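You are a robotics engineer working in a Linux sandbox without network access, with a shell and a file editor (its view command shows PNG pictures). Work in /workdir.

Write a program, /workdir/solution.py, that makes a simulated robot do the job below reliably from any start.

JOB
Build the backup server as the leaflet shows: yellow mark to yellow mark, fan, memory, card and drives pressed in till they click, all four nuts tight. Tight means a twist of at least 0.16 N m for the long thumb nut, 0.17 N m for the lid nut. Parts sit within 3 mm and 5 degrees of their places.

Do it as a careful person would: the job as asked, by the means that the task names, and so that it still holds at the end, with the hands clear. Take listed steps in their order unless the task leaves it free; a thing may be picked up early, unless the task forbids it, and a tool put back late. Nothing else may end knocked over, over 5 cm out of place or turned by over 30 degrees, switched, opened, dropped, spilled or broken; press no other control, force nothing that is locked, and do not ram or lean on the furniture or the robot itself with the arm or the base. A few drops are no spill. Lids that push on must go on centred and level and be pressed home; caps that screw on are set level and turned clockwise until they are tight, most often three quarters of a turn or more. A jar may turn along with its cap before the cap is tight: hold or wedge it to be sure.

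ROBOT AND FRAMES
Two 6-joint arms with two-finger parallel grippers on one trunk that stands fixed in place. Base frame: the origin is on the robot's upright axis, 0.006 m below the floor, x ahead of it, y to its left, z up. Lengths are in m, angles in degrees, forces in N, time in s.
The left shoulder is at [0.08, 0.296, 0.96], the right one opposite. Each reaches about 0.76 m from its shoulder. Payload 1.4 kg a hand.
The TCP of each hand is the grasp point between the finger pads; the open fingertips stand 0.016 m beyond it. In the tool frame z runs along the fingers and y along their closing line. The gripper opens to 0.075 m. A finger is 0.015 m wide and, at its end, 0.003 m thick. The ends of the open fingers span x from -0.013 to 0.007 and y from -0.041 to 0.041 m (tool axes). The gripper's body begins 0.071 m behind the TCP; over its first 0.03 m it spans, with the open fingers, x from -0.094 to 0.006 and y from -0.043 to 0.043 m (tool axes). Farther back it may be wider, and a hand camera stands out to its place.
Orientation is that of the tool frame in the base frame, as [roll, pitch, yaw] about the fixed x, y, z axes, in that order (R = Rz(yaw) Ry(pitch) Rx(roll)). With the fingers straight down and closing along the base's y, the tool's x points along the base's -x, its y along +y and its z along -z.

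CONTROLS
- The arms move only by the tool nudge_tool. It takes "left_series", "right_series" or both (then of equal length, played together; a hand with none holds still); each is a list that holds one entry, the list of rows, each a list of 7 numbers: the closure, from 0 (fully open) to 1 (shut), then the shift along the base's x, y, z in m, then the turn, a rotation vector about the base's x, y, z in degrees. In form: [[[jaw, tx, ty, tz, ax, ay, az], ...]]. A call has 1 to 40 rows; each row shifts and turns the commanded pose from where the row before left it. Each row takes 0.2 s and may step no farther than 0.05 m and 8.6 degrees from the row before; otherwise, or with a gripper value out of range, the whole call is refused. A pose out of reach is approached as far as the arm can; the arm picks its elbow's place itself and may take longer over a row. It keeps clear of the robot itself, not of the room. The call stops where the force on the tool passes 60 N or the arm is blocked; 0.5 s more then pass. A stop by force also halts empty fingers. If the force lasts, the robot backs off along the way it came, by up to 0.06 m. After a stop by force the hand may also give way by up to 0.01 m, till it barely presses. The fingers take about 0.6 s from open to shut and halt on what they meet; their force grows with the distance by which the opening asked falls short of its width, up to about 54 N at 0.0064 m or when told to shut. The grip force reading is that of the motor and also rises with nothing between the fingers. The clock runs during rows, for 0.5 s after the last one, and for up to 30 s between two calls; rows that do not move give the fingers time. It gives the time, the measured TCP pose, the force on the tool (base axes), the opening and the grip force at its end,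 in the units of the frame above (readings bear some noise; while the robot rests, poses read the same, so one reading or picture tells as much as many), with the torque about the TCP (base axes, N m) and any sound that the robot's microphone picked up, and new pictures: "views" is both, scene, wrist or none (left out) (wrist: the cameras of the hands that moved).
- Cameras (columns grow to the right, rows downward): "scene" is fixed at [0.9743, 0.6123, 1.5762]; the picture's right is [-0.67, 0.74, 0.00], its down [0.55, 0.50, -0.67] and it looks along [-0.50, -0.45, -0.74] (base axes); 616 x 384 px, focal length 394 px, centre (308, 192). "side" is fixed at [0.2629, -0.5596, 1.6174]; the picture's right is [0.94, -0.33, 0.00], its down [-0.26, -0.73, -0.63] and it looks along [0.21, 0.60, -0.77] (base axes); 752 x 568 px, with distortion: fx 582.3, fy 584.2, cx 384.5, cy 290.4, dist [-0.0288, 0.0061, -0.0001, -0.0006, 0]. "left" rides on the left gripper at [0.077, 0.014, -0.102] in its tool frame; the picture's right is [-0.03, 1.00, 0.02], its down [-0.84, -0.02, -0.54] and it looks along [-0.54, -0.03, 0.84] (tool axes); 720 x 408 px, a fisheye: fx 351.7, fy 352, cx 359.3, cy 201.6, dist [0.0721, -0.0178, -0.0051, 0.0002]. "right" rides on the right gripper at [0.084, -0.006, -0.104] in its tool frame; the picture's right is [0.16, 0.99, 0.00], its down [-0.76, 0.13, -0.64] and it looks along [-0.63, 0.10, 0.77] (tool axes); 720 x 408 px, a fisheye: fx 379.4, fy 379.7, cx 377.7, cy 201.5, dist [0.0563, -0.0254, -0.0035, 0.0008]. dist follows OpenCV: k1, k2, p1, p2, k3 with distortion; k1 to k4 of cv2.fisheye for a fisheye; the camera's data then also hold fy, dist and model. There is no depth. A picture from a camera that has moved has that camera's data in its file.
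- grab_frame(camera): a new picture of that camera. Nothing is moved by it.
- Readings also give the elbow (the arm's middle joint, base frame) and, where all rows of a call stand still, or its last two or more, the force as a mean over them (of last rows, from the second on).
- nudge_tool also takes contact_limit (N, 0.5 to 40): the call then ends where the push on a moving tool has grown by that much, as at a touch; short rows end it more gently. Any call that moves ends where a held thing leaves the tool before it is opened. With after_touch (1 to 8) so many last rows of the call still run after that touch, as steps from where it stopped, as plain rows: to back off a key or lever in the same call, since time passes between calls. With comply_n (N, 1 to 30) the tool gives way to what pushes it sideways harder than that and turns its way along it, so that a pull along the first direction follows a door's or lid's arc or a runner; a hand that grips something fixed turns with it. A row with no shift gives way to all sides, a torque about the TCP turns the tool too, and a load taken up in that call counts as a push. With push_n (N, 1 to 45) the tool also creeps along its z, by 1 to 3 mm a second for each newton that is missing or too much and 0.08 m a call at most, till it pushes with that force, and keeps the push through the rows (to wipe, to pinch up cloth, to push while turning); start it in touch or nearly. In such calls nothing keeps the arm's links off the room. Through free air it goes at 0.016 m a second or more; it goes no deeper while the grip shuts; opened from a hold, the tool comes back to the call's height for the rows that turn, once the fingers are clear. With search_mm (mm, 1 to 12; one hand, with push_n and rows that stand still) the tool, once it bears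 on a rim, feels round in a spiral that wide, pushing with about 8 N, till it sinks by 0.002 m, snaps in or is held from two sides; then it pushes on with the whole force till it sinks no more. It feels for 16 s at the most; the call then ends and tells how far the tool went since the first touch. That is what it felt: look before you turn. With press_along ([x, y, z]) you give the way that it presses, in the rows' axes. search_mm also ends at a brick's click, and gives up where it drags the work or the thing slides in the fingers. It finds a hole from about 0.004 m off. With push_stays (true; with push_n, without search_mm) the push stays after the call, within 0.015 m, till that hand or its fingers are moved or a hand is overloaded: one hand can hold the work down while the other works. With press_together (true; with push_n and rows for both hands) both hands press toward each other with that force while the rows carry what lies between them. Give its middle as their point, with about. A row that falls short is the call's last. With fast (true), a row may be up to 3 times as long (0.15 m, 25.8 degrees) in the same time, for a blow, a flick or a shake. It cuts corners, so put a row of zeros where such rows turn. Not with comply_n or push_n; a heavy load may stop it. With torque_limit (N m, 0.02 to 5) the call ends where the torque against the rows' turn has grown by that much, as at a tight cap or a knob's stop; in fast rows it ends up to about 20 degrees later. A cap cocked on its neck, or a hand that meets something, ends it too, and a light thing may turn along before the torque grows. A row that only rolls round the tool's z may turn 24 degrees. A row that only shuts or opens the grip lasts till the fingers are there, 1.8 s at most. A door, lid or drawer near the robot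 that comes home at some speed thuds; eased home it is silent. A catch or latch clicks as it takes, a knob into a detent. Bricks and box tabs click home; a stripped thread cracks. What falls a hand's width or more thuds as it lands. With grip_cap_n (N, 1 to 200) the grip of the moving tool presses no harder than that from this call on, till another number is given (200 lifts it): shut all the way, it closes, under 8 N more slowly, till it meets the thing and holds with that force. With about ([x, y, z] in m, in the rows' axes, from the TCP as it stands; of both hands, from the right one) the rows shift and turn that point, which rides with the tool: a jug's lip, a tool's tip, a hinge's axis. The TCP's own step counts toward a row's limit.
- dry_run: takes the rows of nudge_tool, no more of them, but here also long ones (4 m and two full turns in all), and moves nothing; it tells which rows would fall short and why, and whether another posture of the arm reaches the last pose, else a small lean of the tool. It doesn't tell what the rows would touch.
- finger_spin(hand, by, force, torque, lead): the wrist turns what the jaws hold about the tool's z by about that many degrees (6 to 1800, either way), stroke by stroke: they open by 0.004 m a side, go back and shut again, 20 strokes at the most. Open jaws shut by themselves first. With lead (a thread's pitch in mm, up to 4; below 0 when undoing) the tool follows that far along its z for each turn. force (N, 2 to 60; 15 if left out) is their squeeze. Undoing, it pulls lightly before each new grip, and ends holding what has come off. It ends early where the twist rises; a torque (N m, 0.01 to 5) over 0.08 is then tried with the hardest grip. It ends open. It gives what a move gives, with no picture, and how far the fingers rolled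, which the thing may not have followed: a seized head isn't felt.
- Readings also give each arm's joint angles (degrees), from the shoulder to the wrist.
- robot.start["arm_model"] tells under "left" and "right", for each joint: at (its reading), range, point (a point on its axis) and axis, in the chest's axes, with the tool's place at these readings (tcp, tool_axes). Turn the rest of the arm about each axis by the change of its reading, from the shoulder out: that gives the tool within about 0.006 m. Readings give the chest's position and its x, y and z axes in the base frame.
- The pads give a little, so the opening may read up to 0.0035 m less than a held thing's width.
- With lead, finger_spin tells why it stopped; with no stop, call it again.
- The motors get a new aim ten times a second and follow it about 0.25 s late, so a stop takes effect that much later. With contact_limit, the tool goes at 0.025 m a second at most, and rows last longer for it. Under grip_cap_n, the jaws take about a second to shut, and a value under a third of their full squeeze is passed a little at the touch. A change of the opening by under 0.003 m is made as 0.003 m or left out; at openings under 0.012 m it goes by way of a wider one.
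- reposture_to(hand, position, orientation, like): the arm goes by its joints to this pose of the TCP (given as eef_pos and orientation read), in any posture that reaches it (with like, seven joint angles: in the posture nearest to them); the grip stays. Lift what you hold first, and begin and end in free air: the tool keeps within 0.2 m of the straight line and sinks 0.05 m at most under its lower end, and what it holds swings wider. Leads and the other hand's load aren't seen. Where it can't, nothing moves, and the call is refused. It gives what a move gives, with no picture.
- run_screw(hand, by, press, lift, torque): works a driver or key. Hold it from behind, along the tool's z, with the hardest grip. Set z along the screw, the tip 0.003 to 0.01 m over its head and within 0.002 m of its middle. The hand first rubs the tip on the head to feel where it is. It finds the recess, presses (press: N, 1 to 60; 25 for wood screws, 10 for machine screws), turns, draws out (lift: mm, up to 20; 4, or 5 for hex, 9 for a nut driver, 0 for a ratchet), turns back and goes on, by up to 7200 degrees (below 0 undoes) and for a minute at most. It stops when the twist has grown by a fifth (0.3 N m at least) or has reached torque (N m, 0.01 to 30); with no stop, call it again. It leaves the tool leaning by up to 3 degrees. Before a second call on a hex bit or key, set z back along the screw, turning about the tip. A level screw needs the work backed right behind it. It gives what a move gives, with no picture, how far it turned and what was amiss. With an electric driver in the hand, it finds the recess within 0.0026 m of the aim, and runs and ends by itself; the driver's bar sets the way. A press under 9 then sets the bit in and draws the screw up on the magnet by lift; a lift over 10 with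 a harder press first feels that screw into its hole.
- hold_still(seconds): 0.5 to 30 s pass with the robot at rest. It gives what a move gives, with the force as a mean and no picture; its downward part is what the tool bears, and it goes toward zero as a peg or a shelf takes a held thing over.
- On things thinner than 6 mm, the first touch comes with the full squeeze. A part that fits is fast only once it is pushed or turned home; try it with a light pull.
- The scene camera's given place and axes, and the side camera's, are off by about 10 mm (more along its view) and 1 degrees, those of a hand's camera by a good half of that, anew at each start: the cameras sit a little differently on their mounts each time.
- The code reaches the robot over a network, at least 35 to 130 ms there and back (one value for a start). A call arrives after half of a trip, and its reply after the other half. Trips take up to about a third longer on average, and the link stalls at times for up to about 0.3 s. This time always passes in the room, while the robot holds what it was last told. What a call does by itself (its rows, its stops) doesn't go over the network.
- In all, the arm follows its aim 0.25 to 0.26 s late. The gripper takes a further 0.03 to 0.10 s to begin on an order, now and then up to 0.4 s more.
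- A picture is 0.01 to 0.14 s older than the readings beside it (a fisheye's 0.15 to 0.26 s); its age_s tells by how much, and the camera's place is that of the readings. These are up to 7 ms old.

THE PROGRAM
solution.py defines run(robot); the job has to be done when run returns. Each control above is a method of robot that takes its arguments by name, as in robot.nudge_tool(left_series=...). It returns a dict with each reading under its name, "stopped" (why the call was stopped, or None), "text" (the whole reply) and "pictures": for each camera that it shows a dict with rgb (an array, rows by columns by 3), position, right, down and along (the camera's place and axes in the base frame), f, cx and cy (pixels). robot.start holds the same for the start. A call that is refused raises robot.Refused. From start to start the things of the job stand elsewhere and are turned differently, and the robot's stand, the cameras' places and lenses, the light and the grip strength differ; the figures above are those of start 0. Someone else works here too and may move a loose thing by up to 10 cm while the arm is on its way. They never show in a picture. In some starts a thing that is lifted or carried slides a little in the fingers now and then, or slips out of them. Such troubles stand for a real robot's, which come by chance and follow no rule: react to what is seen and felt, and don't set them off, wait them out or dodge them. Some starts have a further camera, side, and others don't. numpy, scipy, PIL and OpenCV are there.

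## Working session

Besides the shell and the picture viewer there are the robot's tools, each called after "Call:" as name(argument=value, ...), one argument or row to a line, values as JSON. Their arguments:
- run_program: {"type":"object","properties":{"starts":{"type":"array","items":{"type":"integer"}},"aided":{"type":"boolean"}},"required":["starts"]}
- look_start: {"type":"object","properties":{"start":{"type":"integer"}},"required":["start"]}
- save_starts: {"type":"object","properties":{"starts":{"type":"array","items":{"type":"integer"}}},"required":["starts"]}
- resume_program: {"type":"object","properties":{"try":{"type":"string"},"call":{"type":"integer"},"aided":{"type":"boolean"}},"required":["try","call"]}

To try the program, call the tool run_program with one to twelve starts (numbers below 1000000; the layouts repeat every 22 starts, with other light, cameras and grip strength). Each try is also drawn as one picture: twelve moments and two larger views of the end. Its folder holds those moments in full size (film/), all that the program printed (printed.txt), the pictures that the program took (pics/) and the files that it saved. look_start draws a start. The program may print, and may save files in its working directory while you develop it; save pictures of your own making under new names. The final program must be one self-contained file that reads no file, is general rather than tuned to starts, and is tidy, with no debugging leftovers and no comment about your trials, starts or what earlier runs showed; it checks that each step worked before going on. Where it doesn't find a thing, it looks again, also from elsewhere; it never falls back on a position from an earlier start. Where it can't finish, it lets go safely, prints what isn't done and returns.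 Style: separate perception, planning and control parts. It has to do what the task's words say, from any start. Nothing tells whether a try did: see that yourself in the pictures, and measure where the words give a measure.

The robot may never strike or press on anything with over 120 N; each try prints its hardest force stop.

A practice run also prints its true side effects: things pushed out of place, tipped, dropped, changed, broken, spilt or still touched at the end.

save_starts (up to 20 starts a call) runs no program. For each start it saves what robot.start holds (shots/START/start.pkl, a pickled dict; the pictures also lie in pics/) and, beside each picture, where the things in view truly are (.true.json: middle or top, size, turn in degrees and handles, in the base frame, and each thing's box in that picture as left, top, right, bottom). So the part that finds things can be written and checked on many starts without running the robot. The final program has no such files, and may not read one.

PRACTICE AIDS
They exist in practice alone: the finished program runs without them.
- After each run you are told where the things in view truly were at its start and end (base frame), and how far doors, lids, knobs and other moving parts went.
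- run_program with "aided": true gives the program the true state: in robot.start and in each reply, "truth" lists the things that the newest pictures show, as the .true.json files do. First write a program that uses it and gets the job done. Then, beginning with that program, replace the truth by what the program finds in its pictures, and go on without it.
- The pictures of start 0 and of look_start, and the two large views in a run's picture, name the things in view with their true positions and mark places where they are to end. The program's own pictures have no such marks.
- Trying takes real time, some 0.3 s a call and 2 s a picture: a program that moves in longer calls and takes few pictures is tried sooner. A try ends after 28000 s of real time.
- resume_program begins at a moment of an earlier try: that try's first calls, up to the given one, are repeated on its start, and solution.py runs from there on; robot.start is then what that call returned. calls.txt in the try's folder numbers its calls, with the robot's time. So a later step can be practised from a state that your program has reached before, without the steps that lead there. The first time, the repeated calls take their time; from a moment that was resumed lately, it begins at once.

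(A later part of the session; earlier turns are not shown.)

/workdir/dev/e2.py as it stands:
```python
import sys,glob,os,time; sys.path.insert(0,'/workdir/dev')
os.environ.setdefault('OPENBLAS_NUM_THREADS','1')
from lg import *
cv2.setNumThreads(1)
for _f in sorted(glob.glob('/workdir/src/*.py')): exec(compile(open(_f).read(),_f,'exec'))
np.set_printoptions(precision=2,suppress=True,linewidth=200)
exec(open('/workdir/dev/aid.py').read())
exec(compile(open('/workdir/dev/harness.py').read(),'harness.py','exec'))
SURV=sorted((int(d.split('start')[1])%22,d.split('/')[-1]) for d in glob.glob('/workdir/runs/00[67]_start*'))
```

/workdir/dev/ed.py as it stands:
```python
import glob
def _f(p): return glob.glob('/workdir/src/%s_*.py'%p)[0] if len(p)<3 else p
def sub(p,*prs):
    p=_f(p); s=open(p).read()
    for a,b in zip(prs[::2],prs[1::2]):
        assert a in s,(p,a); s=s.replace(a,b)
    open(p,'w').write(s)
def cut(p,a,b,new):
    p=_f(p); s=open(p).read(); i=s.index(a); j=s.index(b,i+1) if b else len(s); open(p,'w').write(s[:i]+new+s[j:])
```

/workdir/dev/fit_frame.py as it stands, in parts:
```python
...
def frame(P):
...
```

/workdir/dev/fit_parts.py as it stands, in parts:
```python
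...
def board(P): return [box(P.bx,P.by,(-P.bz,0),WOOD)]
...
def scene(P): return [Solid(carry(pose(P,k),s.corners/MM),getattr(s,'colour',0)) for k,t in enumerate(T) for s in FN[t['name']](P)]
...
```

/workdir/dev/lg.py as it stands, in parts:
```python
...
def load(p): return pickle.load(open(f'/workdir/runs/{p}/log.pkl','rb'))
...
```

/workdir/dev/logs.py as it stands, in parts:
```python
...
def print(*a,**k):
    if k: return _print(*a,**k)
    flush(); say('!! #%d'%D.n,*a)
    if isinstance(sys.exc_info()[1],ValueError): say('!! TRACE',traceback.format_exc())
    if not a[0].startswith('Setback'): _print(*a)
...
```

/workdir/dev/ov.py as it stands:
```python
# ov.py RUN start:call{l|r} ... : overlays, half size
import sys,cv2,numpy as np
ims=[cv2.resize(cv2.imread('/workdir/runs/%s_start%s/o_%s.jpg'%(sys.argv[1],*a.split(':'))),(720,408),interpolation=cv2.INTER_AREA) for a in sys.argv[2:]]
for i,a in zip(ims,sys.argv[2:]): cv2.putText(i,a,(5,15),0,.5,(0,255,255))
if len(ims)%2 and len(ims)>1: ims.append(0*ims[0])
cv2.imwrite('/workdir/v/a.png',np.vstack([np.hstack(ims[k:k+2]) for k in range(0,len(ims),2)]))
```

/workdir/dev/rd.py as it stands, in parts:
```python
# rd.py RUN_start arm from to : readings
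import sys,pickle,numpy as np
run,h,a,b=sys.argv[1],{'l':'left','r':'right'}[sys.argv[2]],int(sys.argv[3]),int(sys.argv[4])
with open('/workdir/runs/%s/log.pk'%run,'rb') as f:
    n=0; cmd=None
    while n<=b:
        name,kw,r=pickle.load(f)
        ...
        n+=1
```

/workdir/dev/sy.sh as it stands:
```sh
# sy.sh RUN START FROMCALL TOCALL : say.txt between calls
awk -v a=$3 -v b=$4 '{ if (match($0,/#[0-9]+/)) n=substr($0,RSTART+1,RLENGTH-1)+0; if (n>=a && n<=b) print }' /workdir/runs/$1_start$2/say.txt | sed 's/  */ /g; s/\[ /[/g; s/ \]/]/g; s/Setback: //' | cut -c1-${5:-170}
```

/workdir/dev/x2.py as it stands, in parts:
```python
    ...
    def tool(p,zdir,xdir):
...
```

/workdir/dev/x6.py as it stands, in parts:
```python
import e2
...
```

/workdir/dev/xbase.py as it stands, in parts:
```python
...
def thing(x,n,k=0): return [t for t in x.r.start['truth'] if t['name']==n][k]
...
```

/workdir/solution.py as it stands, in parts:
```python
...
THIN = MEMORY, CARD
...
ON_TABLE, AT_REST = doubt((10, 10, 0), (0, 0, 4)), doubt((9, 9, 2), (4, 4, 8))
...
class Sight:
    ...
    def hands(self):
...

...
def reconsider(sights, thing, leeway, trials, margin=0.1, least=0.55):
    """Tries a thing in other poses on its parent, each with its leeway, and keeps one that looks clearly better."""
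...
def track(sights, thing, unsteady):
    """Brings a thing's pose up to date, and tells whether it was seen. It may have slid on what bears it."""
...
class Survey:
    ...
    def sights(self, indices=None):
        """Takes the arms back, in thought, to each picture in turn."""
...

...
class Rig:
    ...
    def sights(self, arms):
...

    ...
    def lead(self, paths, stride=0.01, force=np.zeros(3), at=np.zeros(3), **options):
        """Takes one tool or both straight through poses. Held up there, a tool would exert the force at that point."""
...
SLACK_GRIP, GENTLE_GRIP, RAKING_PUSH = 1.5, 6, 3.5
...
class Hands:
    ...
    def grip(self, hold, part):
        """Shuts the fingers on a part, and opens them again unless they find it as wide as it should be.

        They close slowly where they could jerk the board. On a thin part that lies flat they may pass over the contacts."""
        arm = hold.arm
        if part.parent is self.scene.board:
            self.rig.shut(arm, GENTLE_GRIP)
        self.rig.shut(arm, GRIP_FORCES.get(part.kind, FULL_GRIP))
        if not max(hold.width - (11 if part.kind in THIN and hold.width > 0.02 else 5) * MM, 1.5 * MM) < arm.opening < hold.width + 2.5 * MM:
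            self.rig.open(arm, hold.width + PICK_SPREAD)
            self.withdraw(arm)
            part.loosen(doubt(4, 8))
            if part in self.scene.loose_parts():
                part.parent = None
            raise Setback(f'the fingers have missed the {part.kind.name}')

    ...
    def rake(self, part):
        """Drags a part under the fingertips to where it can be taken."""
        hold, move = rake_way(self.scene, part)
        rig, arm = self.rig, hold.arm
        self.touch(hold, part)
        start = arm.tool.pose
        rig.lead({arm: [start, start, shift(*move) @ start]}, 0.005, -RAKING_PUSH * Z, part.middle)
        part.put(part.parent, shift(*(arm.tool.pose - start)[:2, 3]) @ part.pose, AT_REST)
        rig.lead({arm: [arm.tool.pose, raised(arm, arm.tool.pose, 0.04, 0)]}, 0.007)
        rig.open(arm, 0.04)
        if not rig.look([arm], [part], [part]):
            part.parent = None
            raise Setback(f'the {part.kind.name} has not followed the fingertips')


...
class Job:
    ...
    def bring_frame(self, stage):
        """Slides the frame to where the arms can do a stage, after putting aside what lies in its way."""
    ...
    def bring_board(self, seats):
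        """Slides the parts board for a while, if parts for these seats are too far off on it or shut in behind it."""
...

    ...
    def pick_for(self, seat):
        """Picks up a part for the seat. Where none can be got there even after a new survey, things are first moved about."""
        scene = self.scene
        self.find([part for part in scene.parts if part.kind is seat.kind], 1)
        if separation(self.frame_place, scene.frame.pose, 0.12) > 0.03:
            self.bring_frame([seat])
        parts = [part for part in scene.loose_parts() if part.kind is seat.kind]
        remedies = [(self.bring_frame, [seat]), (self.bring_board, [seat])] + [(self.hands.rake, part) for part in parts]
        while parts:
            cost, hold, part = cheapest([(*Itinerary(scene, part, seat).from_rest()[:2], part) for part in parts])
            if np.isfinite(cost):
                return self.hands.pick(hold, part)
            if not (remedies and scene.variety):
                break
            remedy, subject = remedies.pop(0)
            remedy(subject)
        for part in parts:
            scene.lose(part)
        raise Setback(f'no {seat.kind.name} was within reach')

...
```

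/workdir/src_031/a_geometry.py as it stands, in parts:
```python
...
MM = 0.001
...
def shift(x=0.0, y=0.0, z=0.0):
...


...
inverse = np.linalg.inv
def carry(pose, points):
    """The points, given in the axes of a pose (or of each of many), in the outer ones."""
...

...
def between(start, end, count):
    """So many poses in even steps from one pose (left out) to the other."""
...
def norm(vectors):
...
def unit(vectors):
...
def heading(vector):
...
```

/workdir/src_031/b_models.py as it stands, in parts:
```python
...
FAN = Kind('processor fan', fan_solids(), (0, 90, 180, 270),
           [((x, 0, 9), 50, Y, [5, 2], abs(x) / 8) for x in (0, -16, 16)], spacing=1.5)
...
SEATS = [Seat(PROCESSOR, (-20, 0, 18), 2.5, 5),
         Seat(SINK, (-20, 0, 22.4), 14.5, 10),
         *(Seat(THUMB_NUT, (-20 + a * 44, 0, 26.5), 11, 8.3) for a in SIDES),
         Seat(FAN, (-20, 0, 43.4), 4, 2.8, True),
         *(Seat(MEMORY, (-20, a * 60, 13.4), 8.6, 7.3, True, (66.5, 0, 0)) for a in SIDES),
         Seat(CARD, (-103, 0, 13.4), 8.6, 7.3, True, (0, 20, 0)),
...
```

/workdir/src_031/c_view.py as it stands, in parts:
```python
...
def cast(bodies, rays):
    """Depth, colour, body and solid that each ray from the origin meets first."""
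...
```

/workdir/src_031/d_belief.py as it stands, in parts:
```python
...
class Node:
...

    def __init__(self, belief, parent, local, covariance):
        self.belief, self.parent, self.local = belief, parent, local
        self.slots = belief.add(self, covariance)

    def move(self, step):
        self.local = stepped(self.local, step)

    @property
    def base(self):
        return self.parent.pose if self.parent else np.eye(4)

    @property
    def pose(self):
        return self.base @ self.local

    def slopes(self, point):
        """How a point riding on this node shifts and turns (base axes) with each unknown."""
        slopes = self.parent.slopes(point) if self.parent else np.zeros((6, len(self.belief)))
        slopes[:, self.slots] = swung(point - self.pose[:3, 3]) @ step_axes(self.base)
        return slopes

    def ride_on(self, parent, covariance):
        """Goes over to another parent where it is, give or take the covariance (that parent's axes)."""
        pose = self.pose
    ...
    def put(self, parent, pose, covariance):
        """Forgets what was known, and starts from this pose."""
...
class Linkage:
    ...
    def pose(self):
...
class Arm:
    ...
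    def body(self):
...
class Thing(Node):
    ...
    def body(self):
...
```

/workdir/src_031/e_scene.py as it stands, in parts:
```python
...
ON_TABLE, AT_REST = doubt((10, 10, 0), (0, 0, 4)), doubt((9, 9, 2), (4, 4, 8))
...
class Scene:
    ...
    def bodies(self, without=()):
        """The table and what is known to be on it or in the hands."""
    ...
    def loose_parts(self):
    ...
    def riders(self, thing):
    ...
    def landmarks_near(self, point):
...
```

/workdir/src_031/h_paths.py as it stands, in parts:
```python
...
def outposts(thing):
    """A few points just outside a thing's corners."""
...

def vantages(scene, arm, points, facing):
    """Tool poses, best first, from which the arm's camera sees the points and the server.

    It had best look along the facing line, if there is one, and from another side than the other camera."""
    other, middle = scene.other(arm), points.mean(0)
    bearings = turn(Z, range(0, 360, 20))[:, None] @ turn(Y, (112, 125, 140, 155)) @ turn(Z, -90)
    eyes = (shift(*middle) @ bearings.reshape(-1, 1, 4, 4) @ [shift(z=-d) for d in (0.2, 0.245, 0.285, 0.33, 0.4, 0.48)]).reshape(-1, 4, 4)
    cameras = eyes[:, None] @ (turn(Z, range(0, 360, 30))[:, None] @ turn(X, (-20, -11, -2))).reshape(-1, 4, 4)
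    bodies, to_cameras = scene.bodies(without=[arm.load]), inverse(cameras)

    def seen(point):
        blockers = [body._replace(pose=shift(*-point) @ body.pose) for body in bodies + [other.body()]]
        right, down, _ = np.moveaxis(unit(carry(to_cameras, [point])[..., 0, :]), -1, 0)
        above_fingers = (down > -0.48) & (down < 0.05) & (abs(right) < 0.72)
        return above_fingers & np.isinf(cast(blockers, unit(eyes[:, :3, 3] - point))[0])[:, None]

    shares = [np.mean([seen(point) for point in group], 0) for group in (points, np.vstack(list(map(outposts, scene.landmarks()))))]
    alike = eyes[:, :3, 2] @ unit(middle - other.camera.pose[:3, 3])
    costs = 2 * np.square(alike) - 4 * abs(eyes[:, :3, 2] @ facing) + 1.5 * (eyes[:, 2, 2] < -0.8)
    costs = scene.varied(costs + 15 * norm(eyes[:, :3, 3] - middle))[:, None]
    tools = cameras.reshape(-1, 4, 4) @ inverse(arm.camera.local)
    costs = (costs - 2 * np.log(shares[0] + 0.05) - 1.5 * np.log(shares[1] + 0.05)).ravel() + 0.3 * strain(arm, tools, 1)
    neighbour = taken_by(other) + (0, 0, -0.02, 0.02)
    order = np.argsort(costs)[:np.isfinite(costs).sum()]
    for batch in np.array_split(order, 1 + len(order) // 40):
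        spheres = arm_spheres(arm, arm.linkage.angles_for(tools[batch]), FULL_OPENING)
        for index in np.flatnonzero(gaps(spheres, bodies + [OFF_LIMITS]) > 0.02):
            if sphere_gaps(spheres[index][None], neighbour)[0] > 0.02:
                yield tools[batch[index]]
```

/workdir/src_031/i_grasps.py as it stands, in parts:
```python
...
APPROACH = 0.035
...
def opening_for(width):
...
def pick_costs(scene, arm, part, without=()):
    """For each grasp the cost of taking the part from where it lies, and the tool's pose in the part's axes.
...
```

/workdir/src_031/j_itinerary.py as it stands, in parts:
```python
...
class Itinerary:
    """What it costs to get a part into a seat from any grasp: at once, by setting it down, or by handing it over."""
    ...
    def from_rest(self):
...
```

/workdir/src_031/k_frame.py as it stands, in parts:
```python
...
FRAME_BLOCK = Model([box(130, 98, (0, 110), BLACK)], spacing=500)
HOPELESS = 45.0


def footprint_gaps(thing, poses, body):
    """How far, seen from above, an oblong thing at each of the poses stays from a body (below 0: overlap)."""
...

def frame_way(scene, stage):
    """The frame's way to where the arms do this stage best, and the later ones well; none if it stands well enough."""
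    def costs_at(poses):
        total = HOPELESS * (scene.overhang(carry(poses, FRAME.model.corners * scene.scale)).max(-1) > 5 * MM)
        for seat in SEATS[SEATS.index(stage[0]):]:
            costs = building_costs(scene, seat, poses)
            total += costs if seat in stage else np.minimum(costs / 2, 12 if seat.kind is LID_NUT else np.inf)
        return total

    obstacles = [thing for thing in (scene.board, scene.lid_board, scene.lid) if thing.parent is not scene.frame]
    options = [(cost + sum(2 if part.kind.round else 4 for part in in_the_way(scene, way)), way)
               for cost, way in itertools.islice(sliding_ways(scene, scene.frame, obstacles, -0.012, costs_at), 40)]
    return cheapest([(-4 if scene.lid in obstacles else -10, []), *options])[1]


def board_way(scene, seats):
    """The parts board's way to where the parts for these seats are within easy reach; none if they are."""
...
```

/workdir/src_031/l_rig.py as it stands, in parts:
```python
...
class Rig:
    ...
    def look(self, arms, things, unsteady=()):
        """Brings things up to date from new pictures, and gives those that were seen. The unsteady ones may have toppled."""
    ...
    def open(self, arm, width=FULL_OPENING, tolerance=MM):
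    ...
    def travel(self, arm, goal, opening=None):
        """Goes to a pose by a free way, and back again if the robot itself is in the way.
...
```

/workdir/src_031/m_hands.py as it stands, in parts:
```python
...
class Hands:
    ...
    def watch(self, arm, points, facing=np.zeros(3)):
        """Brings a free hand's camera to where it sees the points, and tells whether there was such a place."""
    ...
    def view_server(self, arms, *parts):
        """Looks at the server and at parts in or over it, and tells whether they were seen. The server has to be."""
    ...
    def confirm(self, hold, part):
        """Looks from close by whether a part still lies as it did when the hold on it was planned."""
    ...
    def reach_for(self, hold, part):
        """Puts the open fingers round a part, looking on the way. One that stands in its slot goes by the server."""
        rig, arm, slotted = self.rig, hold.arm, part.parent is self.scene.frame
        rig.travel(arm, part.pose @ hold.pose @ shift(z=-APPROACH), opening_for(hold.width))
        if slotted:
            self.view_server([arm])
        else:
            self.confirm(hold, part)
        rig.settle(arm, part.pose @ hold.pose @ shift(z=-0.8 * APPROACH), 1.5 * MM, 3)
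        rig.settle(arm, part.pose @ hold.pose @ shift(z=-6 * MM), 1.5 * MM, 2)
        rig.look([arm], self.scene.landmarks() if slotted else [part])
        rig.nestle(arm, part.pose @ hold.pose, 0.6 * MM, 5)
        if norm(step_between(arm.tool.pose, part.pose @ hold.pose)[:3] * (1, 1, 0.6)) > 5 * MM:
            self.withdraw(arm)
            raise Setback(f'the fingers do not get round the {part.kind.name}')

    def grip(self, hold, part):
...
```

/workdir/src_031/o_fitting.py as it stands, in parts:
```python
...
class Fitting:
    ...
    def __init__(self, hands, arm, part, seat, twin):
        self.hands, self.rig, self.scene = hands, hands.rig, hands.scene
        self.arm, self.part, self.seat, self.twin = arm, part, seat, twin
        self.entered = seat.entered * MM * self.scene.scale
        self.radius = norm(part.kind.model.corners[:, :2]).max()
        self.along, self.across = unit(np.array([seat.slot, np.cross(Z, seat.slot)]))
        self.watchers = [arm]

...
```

View /workdir/v/a.png

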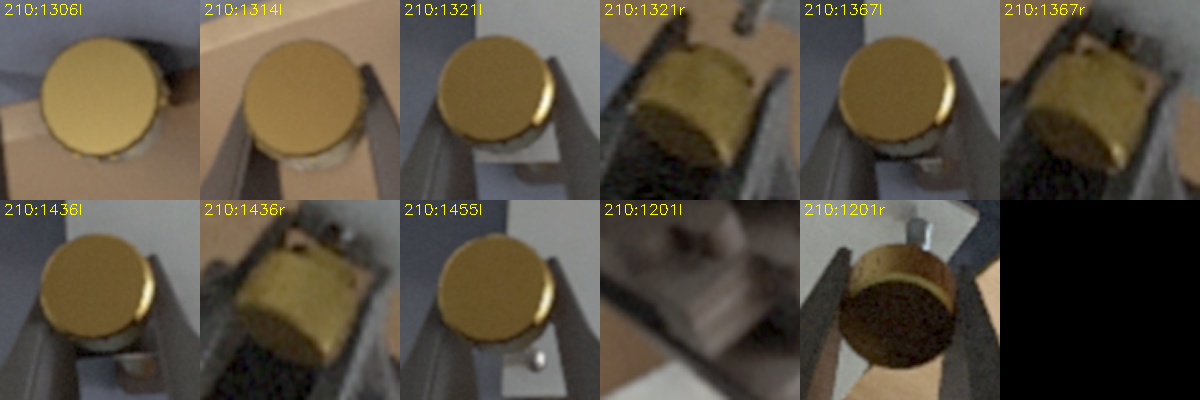

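```bash
cd /workdir/dev; sed -n '/^def outposts/,/^def vantages/p' ../src/h_paths.py; sed -n '/^def cast/,/^def outline/p' ../src/c_view.py; cat > /tmp/e.py <<'E'
from ed import *
sub('o', """        self.entered = seat.entered * MM * self.scene.scale
""", "", """    @property
    def is_fast(self):""", """    @property
    def entered(self):
        \"\"\"The height below which the part has gone in. The fingertips may hold a nut up, which then drops down its stud.\"\"\"
        entered, depth = np.array([self.seat.entered, self.seat.depth]) * MM * self.scene.scale
        held_up = min(1.5 * MM - self.free_length, depth + (self.scene.variety - 0.8) * MM)
        return max(entered, held_up * self.part.kind.round)

    @property
    def is_fast(self):""")
sub('h', """def vantages(scene, arm, points, facing):""", """def is_hidden(scene, thing, camera):
    \"\"\"Whether other things hide most of a thing from a camera at that pose.\"\"\"
    blockers = [body._replace(pose=inverse(camera) @ body.pose) for body in scene.bodies(without=[thing])[:-1]]
    points = carry(inverse(camera), outposts(thing))
    return np.mean(cast(blockers, unit(points))[0] < norm(points) - 0.02) > 0.65


def vantages(scene, arm, points, facing):""")
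sub('m', """        \"\"\"Puts the open fingers round a part, looking on the way. One that stands in its slot goes by the server.\"\"\"
        rig, arm, slotted = self.rig, hold.arm, part.parent is self.scene.frame
        rig.travel(arm, part.pose @ hold.pose @ shift(z=-APPROACH), opening_for(hold.width))
        if slotted:
            self.view_server([arm])
        else:
""", """        \"\"\"Puts the open fingers round a part, looking on the way. One that stands in its slot goes by the server.

        One that the hand's camera won't see on the way is first looked at from elsewhere.\"\"\"
        rig, arm, slotted = self.rig, hold.arm, part.parent is self.scene.frame
        hidden = not slotted and is_hidden(self.scene, part, part.pose @ hold.pose @ shift(z=-APPROACH) @ arm.camera.local)
        previewed = hidden and self.watch(arm, outposts(part))
        if previewed:
            self.confirm(hold, part)
        rig.travel(arm, part.pose @ hold.pose @ shift(z=-APPROACH), opening_for(hold.width))
        if slotted:
            self.view_server([arm])
        elif previewed:
            rig.look([arm], self.scene.landmarks_near(part.middle))
        else:
""")
sub('k', """        for seat in SEATS[SEATS.index(stage[0]):]:
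""", """        total += sum(HOPELESS * (footprint_gaps(scene.frame, poses, part.body()) < ELBOW_ROOM) for part in shut_in)
        for seat in SEATS[SEATS.index(stage[0]):]:
""", """    obstacles = [thing for thing in (scene.board, scene.lid_board, scene.lid) if thing.parent is not scene.frame]
""", """    shut_in = [part for part in scene.loose_parts() if part.kind is stage[0].kind and is_shut_in(scene, part)]
    obstacles = [thing for thing in (scene.board, scene.lid_board, scene.lid) if thing.parent is not scene.frame]
""", """def frame_way(scene, stage):""", """def is_shut_in(scene, part):
    \"\"\"Whether a small part lies so close to the frame that no hand gets at it.\"\"\"
    close = part is not scene.lid and footprint_gaps(scene.frame, scene.frame.pose[None], part.body())[0] < ELBOW_ROOM
    return close and all(np.isinf(pick_costs(scene, arm, part)[0]).all() for arm in scene.arms)


def frame_way(scene, stage):""", """HOPELESS = 45.0
""", """HOPELESS = 45.0
ELBOW_ROOM = 0.04
""")
E
PYTHONPATH=. python /tmp/e.py; cat > tt.py <<'E'
from x6 import *
import builtins,time; print=builtins.print
np.set_printoptions(precision=3,suppress=True)
j,D.truth=pickle.load(open('/workdir/runs/031_start210/ck_survey_170.pkl','rb')); sc=j.scene
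p=sc.parts[0]
print('board',sc.board.pose[:3,3],'lidboard',sc.lid_board.pose[:3,3], 'frame', sc.frame.pose[:3,3])
for a in sc.arms: print([pick_costs(sc,a,p,w)[0].min() for w in ([sc.frame],[sc.board]+sc.riders(sc.board))])
t=time.time(); way=frame_way(sc,[SEATS[0]]); print(len(way),[ (w[:2,3],round(heading(w[:,0]))) for w in way[-1:]],time.time()-t)
if way:
    sc.frame.put(sc.table,way[-1],ON_TABLE)
    for a in sc.arms: print(pick_costs(sc,a,p)[0].min())
j,D.truth=pickle.load(open('/workdir/runs/031_start204/ck_p3_434.pkl','rb')); sc=j.scene
for p in sc.loose_parts():
    s=SEATS[sc.parts.index(p)]
    c,h=Itinerary(sc,p,s).from_rest()[:2]
    if np.isfinite(c): print(p.kind.name,round(c,1),is_hidden(sc,p,p.pose@h.pose@shift(z=-APPROACH)@h.arm.camera.local), len(list(itertools.islice(vantages(sc,h.arm,outposts(p),np.zeros(3)),2))) if p.kind is FAN else '')
E
python tt.py 2>&1 | tail -20; sh sy.sh 031 212 1150 1210 170 | head -20
```

```text
def outposts(thing):
    """A few points just outside a thing's corners."""
    model = thing.kind.model
    corners = thinned(model.corners, model.radius / 2) * thing.scale
    return carry(shift(z=2 * MM) @ thing.pose, corners + 2 * MM * unit(corners - model.middle * Z) * (1, 1, 0))


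def vantages(scene, arm, points, facing):
def cast(bodies, rays):
    """Depth, colour, body and solid that each ray from the origin meets first."""
    depth, colour = np.full(len(rays), np.inf), np.full(len(rays), ROOM)
    owner, solid = np.full(len(rays), -1), np.zeros(len(rays), int)
    for index, (model, pose, scale) in enumerate(bodies):
        middle = carry(pose, model.middle * scale)
        near = np.flatnonzero(middle @ middle - np.maximum(rays @ middle, 0) ** 2 < (model.radius * scale) ** 2)
        if len(near):
            reach, which = model.cast(-pose[:3, 3] @ pose[:3, :3] / scale, rays[near] @ pose[:3, :3])
            first = reach * scale < depth[near]
            near, which = near[first], which[first]
            depth[near], colour[near], owner[near], solid[near] = reach[first] * scale, model.colours[which], index, which
    return depth, colour, owner, solid


def ground(bodies, points):
    """The height of the bodies' topmost surface over or under each point."""
    eye = np.array([0.5, 0, 20])
    rays = unit(points.reshape(-1, 3) - eye)
    depth = cast([body._replace(pose=shift(*-eye) @ body.pose) for body in bodies], rays)[0]
    return np.maximum(eye[2] + depth * rays[:, 2], 0).reshape(points.shape[:-1])


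def outline(view, body, others, most, offsets, margin=4, creases=False):
board [ 0.426 -0.138  0.736] lidboard [0.455 0.439 0.736] frame [0.393 0.09  0.745]
[np.float64(0.8891759795879118), np.float64(inf)]
[np.float64(1.0107765225004988), np.float64(inf)]
4 [(array([0.383, 0.15 ]), 175)] 5.897764205932617
1.346332638266614
0.3616618949377423
processor fan 11.7 True 2
memory module 9.4 False 
memory module 4.9 False 
network card 4.1 False 
backup drive 4.3 False 
backup drive 5.5 False 
server lid 0.9 False 
lid nut 2.1 False 
lid nut 1.3 False 
 #1152 look r:lid 1.00/133 d0.9 MISS frame
 #1154 look r:lid 1.00/147 d0.8 r:nut 0.82/98 d1.3 MISS frame
* => nut est 0.2 -0.6 1.0 true None click False lean 0.0
== checkpoint p11 call 1154 t 2049.6 cpu 243
* STEP 12 lid nut
!! #1154 no lid nut was within reach.
* survey #1176 scale 0.971 board:(17, 0, 0)
== checkpoint survey call 1176 t 2103.3 cpu 256
* rake #1176 nut
 #1179 look l:board 0.85/88 d15.2 l:nut 0.98/101 d6.3
 #1187 look MISS nut
!! #1187 the lid nut has not followed the fingertips.
* survey #1207 scale 0.971 nut:None
== checkpoint survey call 1207 t 2198.5 cpu 272
```

```bash
cd /workdir/dev; python ov.py 031 212:1179l 212:1187l; python rd.py 031_start212 l 1179 1187 | cut -c1-170
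```

```text
1180 [0. 0. 0.] [761.6 244.5 800.1] [-1.8, -0.1, 0.3] [0.01, 0.03, 0.0] 0.0
1181 [ 15.3 -13.3 -19. ] [777.1 232.4 781.4] [-11.5, 1.2, 2.8] [0.01, -0.1, -0.04] 0.0
1182 [-1.6 -1.1 -2.8] [775.8 231.6 777.8] [-7.7, 0.5, 1.8] [-0.01, -0.06, -0.07] 0.0
1183 [-0.1 -0.4 -6. ] [776.8 230.8 775.9] [-12.3, 2.0, 3.8] [0.01, -0.02, -0.05] 0.0
1184 [-65.2  28.9 -38.5] [728.3 251.2 759.6] [11.1, -2.0, -3.0] [-0.01, -0.01, 0.01] 0.0
1185 [17.7 -8.6 66.3] [727.9 250.3 792.4] [3.9, -0.8, -2.3] [-0.01, -0.05, 0.04] 0.0
1186 [0. 0. 0.] [727.6 250.  792. ] [2.0, -0.2, -2.1] [0.01, 0.01, 0.01] 40.1
```

View /workdir/v/a.png

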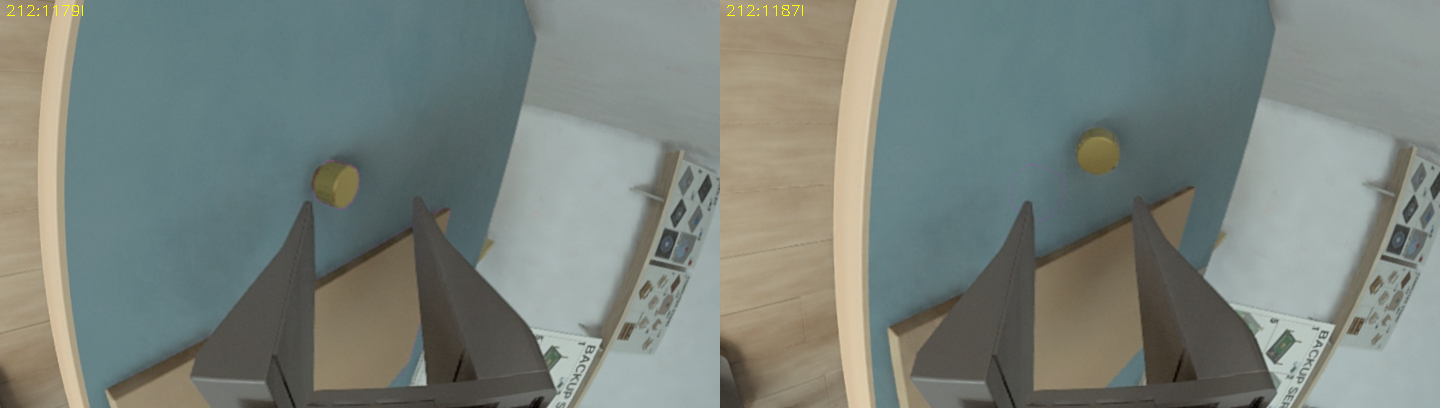

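```bash
cd /workdir/dev; sed -n '/^def between/,/^def /p' ../src/a_geometry.py | head -8; cat > /tmp/e.py <<'E'
from ed import *
sub('m', """        start = arm.tool.pose
        rig.lead({arm: [start, start, shift(*move) @ start]}, 0.005, -RAKING_PUSH * Z, part.middle)
""", """        start, rest = arm.tool.pose, part.local
        rig.lead({arm: [start]}, 0.005, -RAKING_PUSH * Z, part.middle)
        rig.lead({arm: [arm.tool.pose, shift(*move) @ arm.tool.pose]}, 0.004, -RAKING_PUSH * Z, part.middle)
""", """        if not rig.look([arm], [part], [part]):
            part.parent = None
""", """        sights = rig.sights([arm])
        reconsider(sights, part, AT_REST, [(pose, AT_REST) for pose in between(part.local, rest, 4)])
        if not track(sights, part, True):
            part.parent = None
""", '''to where it can be taken."""
        hold, move''', '''to where it can be taken, and sees how far it has come."""
        hold, move''')
sub('z', "[(self.hands.rake, part) for part in parts]", "[(self.hands.rake, part) for part in 3 * parts]")
E
PYTHONPATH=. python /tmp/e.py; cat x7.py; for s in 202 203 204 205; do stat -c '%w %y' ../runs/031_start$s/say.txt | cut -c12-19,47-55; done; cd ..; echo "031_start204 p3_434 4" > dev/res.txt; sed 's/x6/x7/' dev/stub.py > solution.py; cat solution.py
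```

```text
def between(start, end, count):
    """So many poses in even steps from one pose (left out) to the other."""
    step = step_between(start, end)
    return np.array([stepped(start, step * (k + 1) / count) for k in range(count)])


def turned_about(pose, point, axis, degrees):
# resume from a checkpoint: res.txt = run checkpoint seats...
from x6 import *
def run(robot):
    r,ck,*seats=open('/workdir/dev/res.txt').read().split()
    j,D.truth=pickle.load(open('/workdir/runs/%s/ck_%s.pkl'%(r,ck),'rb'))
    if isinstance(j,tuple): j=j[0]
    D.job=j; j.rig.robot=LogRobot(robot)
    try:
        for k in seats:
            if k.isdigit(): j.persist(j.install,SEATS[int(k)],tries=5)
            else: j.persist(getattr(j,k[:-1]),STAGES[int(k[-1])],tries=3)
    except Exception: say(traceback.format_exc()); print(traceback.format_exc()[-300:])
09:24:16 10:35:56
09:23:51 10:17:13
09:26:33 10:02:12
09:25:44 10:07:23
import sys; sys.path.insert(0,'/workdir/dev')
from x7 import run
```

Call:
resume_program(
  try="031_start204",
  call=434,
  aided=true,
)

```text
start 204: the program ran to its end; ended at 1114 s after 171 calls; force stops 0; side effects: none; picture: runs/032_start204/film.png
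truly, at the start (base frame, m): server frame middle [0.431, 0.157, 0.79], turned -9.0 degrees; processor middle [0.361, -0.078, 0.754], turned -8.0 degrees; heat sink middle [0.272, -0.198, 0.754], turned -60.0 degrees; server lid middle [0.521, 0.471, 0.76], turned -176.0 degrees; long thumb nut middle [0.395, -0.26, 0.765], turned 125.0 degrees; long thumb nut middle [0.446, -0.247, 0.752], turned 5.0 degrees; processor fan middle [0.644, -0.195, 0.744], turned -125.0 degrees; memory module middle [0.415, -0.129, 0.76], turned -100.0 degrees; memory module middle [0.454, -0.135, 0.76], turned -100.0 degrees; network card middle [0.501, -0.14, 0.771], turned 175.0 degrees; backup drive middle [0.534, -0.15, 0.778], turned -10.0 degrees; backup drive middle [0.574, -0.157, 0.778], turned -10.0 degrees; lid nut middle [0.368, 0.499, 0.753], turned 29.0 degrees; lid nut middle [0.306, 0.39, 0.745], turned -35.0 degrees; server parts board middle [0.449, -0.169, 0.75], turned -100.0 degrees; lid board middle [0.506, 0.417, 0.741], turned -87.0 degrees
truly, at the end (base frame, m): server frame middle [0.39, 0.077, 0.79], turned -3.0 degrees; processor middle [0.37, 0.078, 0.756], turned -3.0 degrees; heat sink middle [0.371, 0.078, 0.77], turned -3.0 degrees; server lid middle [0.521, 0.471, 0.76], turned -176.0 degrees; long thumb nut middle [0.414, 0.076, 0.782], turned -140.0 degrees; long thumb nut middle [0.328, 0.08, 0.783], turned 59.0 degrees; processor fan middle [0.646, -0.194, 0.744], turned -127.0 degrees; memory module middle [0.415, -0.129, 0.76], turned -100.0 degrees; memory module middle [0.454, -0.135, 0.76], turned -100.0 degrees; network card middle [0.501, -0.14, 0.771], turned 175.0 degrees; backup drive middle [0.534, -0.15, 0.778], turned -10.0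 degrees; backup drive middle [0.574, -0.157, 0.778], turned -10.0 degrees; lid nut middle [0.368, 0.499, 0.753], turned 29.0 degrees; lid nut middle [0.306, 0.39, 0.745], turned -35.0 degrees; server parts board middle [0.449, -0.169, 0.75], turned -100.0 degrees; server leaflet middle [0.783, 0.087, 0.869], turned -96.0 degrees
```

```bash
cd /workdir/dev; sh sy.sh 032 204 0 2000 150 | head -50; for s in 202 203 204 205 206 207 208 209 210 211 212; do stat -c '%w %y' ../runs/031_start$s/say.txt | cut -c12-16,47-52; done | tr '\n' ';'
```

```text
* STEP 4 processor fan
* pick #0 fan r(lean 22 off 15 wedge 8) slant 23
 vantage True el 23 d 0.29 apart 84 cpu 0.2
 #3 look r:board 1.00/73 d1.2 r:fan 0.83/218 d4.3
 #5 look r:board 1.00/31 d1.5
 #10 look MISS fan
 miss [0.1 0.8 -0.6 0. 0.2 0.]
!! #18 the fingers have missed the processor fan.
* survey #40 scale 0.968
== checkpoint survey call 40 t 824.4 cpu 11
* pick #40 fan r(lean 22 off 15 wedge 8) slant 21
 vantage True el 23 d 0.25 apart 100 cpu 0.1
 #43 look r:board 1.00/62 d0.2 r:fan 0.87/265 d1.1
 #45 look r:board 1.00/30 d1.0
 #49 look MISS fan
 miss [-0.2 -0.1 -0.3 -0.2 0.3 0.1]
!! #57 the fingers have missed the processor fan.
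* survey #77 scale 0.968
== checkpoint survey call 77 t 907.4 cpu 21
* pick #77 fan r(lean 22 off 15 wedge 8) slant 22
 vantage True el 23 d 0.34 apart 101 cpu 0.1
 #80 look r:board 1.00/75 d0.9 r:fan 0.92/240 d3.4
 #82 look r:board 1.00/32 d1.5
 #87 look MISS fan
 miss [0.1 -0.2 -0.2 0. -0.1 0.]
!! #93 the fingers have missed the processor fan.
* survey #113 scale 0.967
== checkpoint survey call 113 t 990.2 cpu 32
* pick #113 fan r(lean 22 off 15 wedge 8) slant 22
 vantage True el 23 d 0.29 apart 84 cpu 0.1
 #116 look r:board 1.00/73 d0.6 r:fan 0.91/221 d1.6
 #118 look r:board 1.00/30 d0.8
 #123 look MISS fan
 miss [-0. -0.4 0.1 -0. 0.1 0.1]
!! #131 the fingers have missed the processor fan.
* survey #151 scale 0.967
== checkpoint survey call 151 t 1075.0 cpu 41
* pick #151 fan r(lean 22 off 15 wedge 8) slant 22
 vantage True el 23 d 0.29 apart 101 cpu 0.1
 #154 look r:board 0.99/67 d0.5 r:fan 0.86/238 d2.3
 #156 look r:board 1.00/28 d0.4
 #160 look MISS fan
 miss [1.2 0. 1.3 -0. -0.2 -0.1]
!! #169 the fingers have missed the processor fan.
== checkpoint p4 call 171 t 1113.8 cpu 44
09:24 10:35;09:23 10:17;09:26 10:02;09:25 10:07;09:23 10:10;09:24 10:04;09:25 10:15;09:24 10:17;09:26 10:39;09:25 10:11;09:26 10:11;
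```

```bash
cd /workdir/dev; python rd.py 032_start204 r 10 16 | cut -c1-150; python rd.py 032_start204 r 88 92 | cut -c1-150; grep -n -A4 "^FAN = " ../src/b_models.py; cat > tt.py <<'E'
from x6 import *
import builtins,time; print=builtins.print
np.set_printoptions(precision=3,suppress=True)
j,D.truth=pickle.load(open('/workdir/runs/032_start204/ck_survey_77.pkl','rb')); sc=j.scene
p=sc.parts[4]; c,h=Itinerary(sc,p,SEATS[4]).from_rest()[:2]
print(p.pose, sc.table.pose[2,3], c, h.width, h.pose, p.pose@h.pose, sep='\n')
print(carry(p.pose@h.pose, np.array([(0,s*0.03,0.016) for s in (-1,1)])))
t=time.time(); w=board_way(sc,[SEATS[4]]); print(len(w), time.time()-t)
E
python tt.py; python ov.py 032 204:3r 204:10r
```

```text
11 [ 1.7  2.2 -3.6] [ 624.  -185.3  762.1] [-9.3, -2.0, 1.9] [-0.03, 0.05, -0.03] 70.6
12 [-0.2  1.2 -2.8] [ 623.6 -183.4  760.3] [-2.7, -0.3, 0.5] [-0.04, 0.02, -0.04] 70.6
13 [ 0.4 -1.9 -1. ] [ 623.7 -183.9  758.8] [-2.6, -1.4, 0.9] [-0.09, -0.01, -0.02] 70.6
14 [ 0.4 -1.7  0.5] [ 624.1 -185.2  758.2] [-12.2, -3.5, 0.9] [-0.01, -0.07, 0.02] 70.6
15 [ 0.4 -1.1  1.3] [ 624.5 -185.6  759.1] [-4.7, 0.5, 0.1] [-0.01, -0.01, 0.0] 70.6
16 [0. 0. 0.] [ 625.2 -185.4  759.2] [2.3, 1.1, 0.1] [-0.07, -0.03, -0.02] 51.5
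88 [-1.7 -0.1 -9.6] [ 625.6 -186.6  757.9] [-14.0, -3.6, 1.7] [0.03, -0.06, -0.01] 70.9
89 [1.2 1.  1. ] [ 627.  -184.9  759. ] [13.4, 3.0, -0.4] [0.03, 0.13, -0.04] 70.9
90 [0. 0. 0.] [ 626.8 -185.6  758.6] [3.6, 1.2, 1.9] [0.0, 0.12, 0.02] 51.5
91 [0. 0. 0.] [ 626.9 -185.9  758.2] [-1.1, 0.0, 0.5] [0.01, 0.0, 0.07] 63.7
92 [-14.1   0.9  35.1] [ 611.9 -187.4  785.1] [7.2, 0.8, -0.6] [0.05, 0.02, 0.0] 63.7
124:FAN = Kind('processor fan', fan_solids(), (0, 90, 180, 270),
125-           [((x, 0, 9), 50, Y, [5, 2], abs(x) / 8) for x in (0, -16, 16)], spacing=1.5)
126-MEMORY = Kind('memory module', [box(66.5, 0.75, (0, 9), GOLD), box((-52, 66.3), 3.15, (9, 33), BLUE),
127-                                box((-66.3, -52), 3.15, (9, 33), YELLOW)],
128-              pinches=[*(((x, 0, 22), 6.5, Y, [9], abs(x) / 30) for x in (0, -24, 24, -54, 54)), ((0, 0, 16.5), 33, Z, [2, 0], 3)])
[[ 0.622 -0.783 -0.005  0.647]
 [ 0.783  0.622  0.017 -0.212]
 [-0.01  -0.015  1.     0.737]
 [ 0.     0.     0.     1.   ]]
0.7351953536177349
13.138036682911942
0.048
[[-0.194  0.958  0.21  -0.002]
 [ 0.919  0.253 -0.304  0.02 ]
 [-0.344  0.133 -0.929  0.022]
 [ 0.     0.     0.     1.   ]]
[[-0.838  0.398  0.373  0.631]
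 [ 0.413  0.91  -0.041 -0.201]
 [-0.356  0.12  -0.927  0.759]
 [ 0.     0.     0.     1.   ]]
[[ 0.625 -0.229  0.74 ]
 [ 0.649 -0.174  0.748]]
3 1.2638561725616455
```

View /workdir/v/a.png

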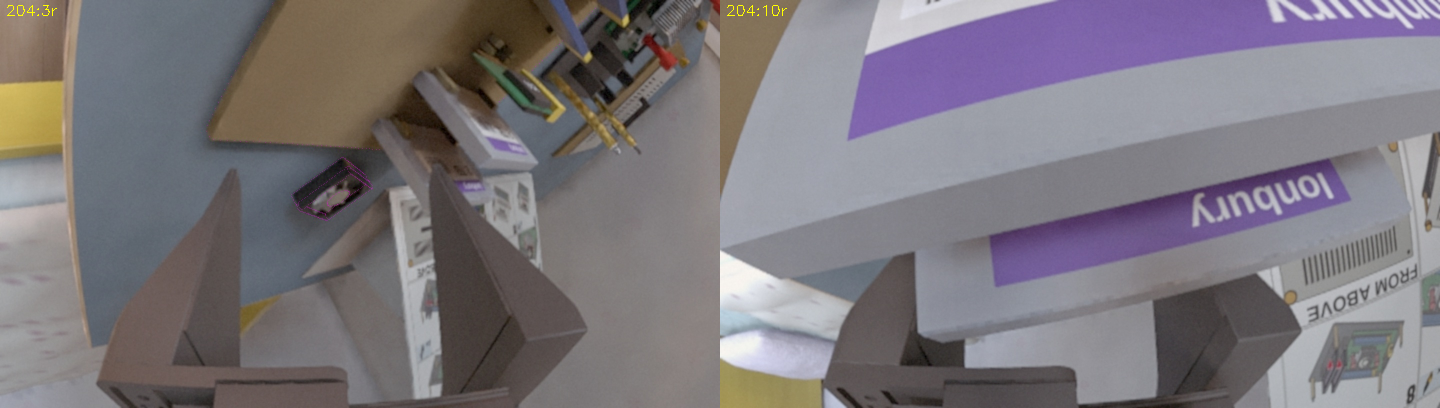

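```bash
cd /workdir/dev; cat > /tmp/e.py <<'E'
from ed import *
sub('m', """        if not max(hold.width - (11 if part.kind in THIN and hold.width > 0.02 else 5) * MM, 1.5 * MM) < arm.opening < hold.width + 2.5 * MM:
""", """        narrowest = max(hold.width - (11 if part.kind in THIN and hold.width > 0.02 else 5) * MM, 1.5 * MM)
        if not narrowest < arm.opening < hold.width * (1 + 0.025 * self.scene.variety) + 2.5 * MM:
""")
sub('z', """            self.bring_frame([seat])
        parts = [part for part in scene.loose_parts() if part.kind is seat.kind]
""", """            self.bring_frame([seat])
        if scene.variety == (0 if seat.kind is FAN else 1):
            self.bring_board([seat])
        parts = [part for part in scene.loose_parts() if part.kind is seat.kind]
""")
E
PYTHONPATH=. python /tmp/e.py; cat > tt.py <<'E'
from x6 import *
import builtins,time,glob; print=builtins.print
for s in (202,205,206,207,208,211):
    j,D.truth=pickle.load(open(glob.glob('/workdir/runs/031_start%d/ck_p3_*.pkl'%s)[0],'rb')); sc=j.scene
    print(s,[len(board_way(sc,[SEATS[k]])) for k in ((4,10,11) if s<206 else (4,))],end='; ')
E
python tt.py; cd ..; cp -r src src_033; cat src/*.py > solution.py; python dev/lint.py | head -3
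```

```text
202 [0, 0, 0]; 205 [0, 0, 0]; 206 [0]; 207 [0]; 208 [0]; 211 [5]; 3518 lines; longest 144 ; >130: 19 >120: 96
unused ['run']
undefined []
```

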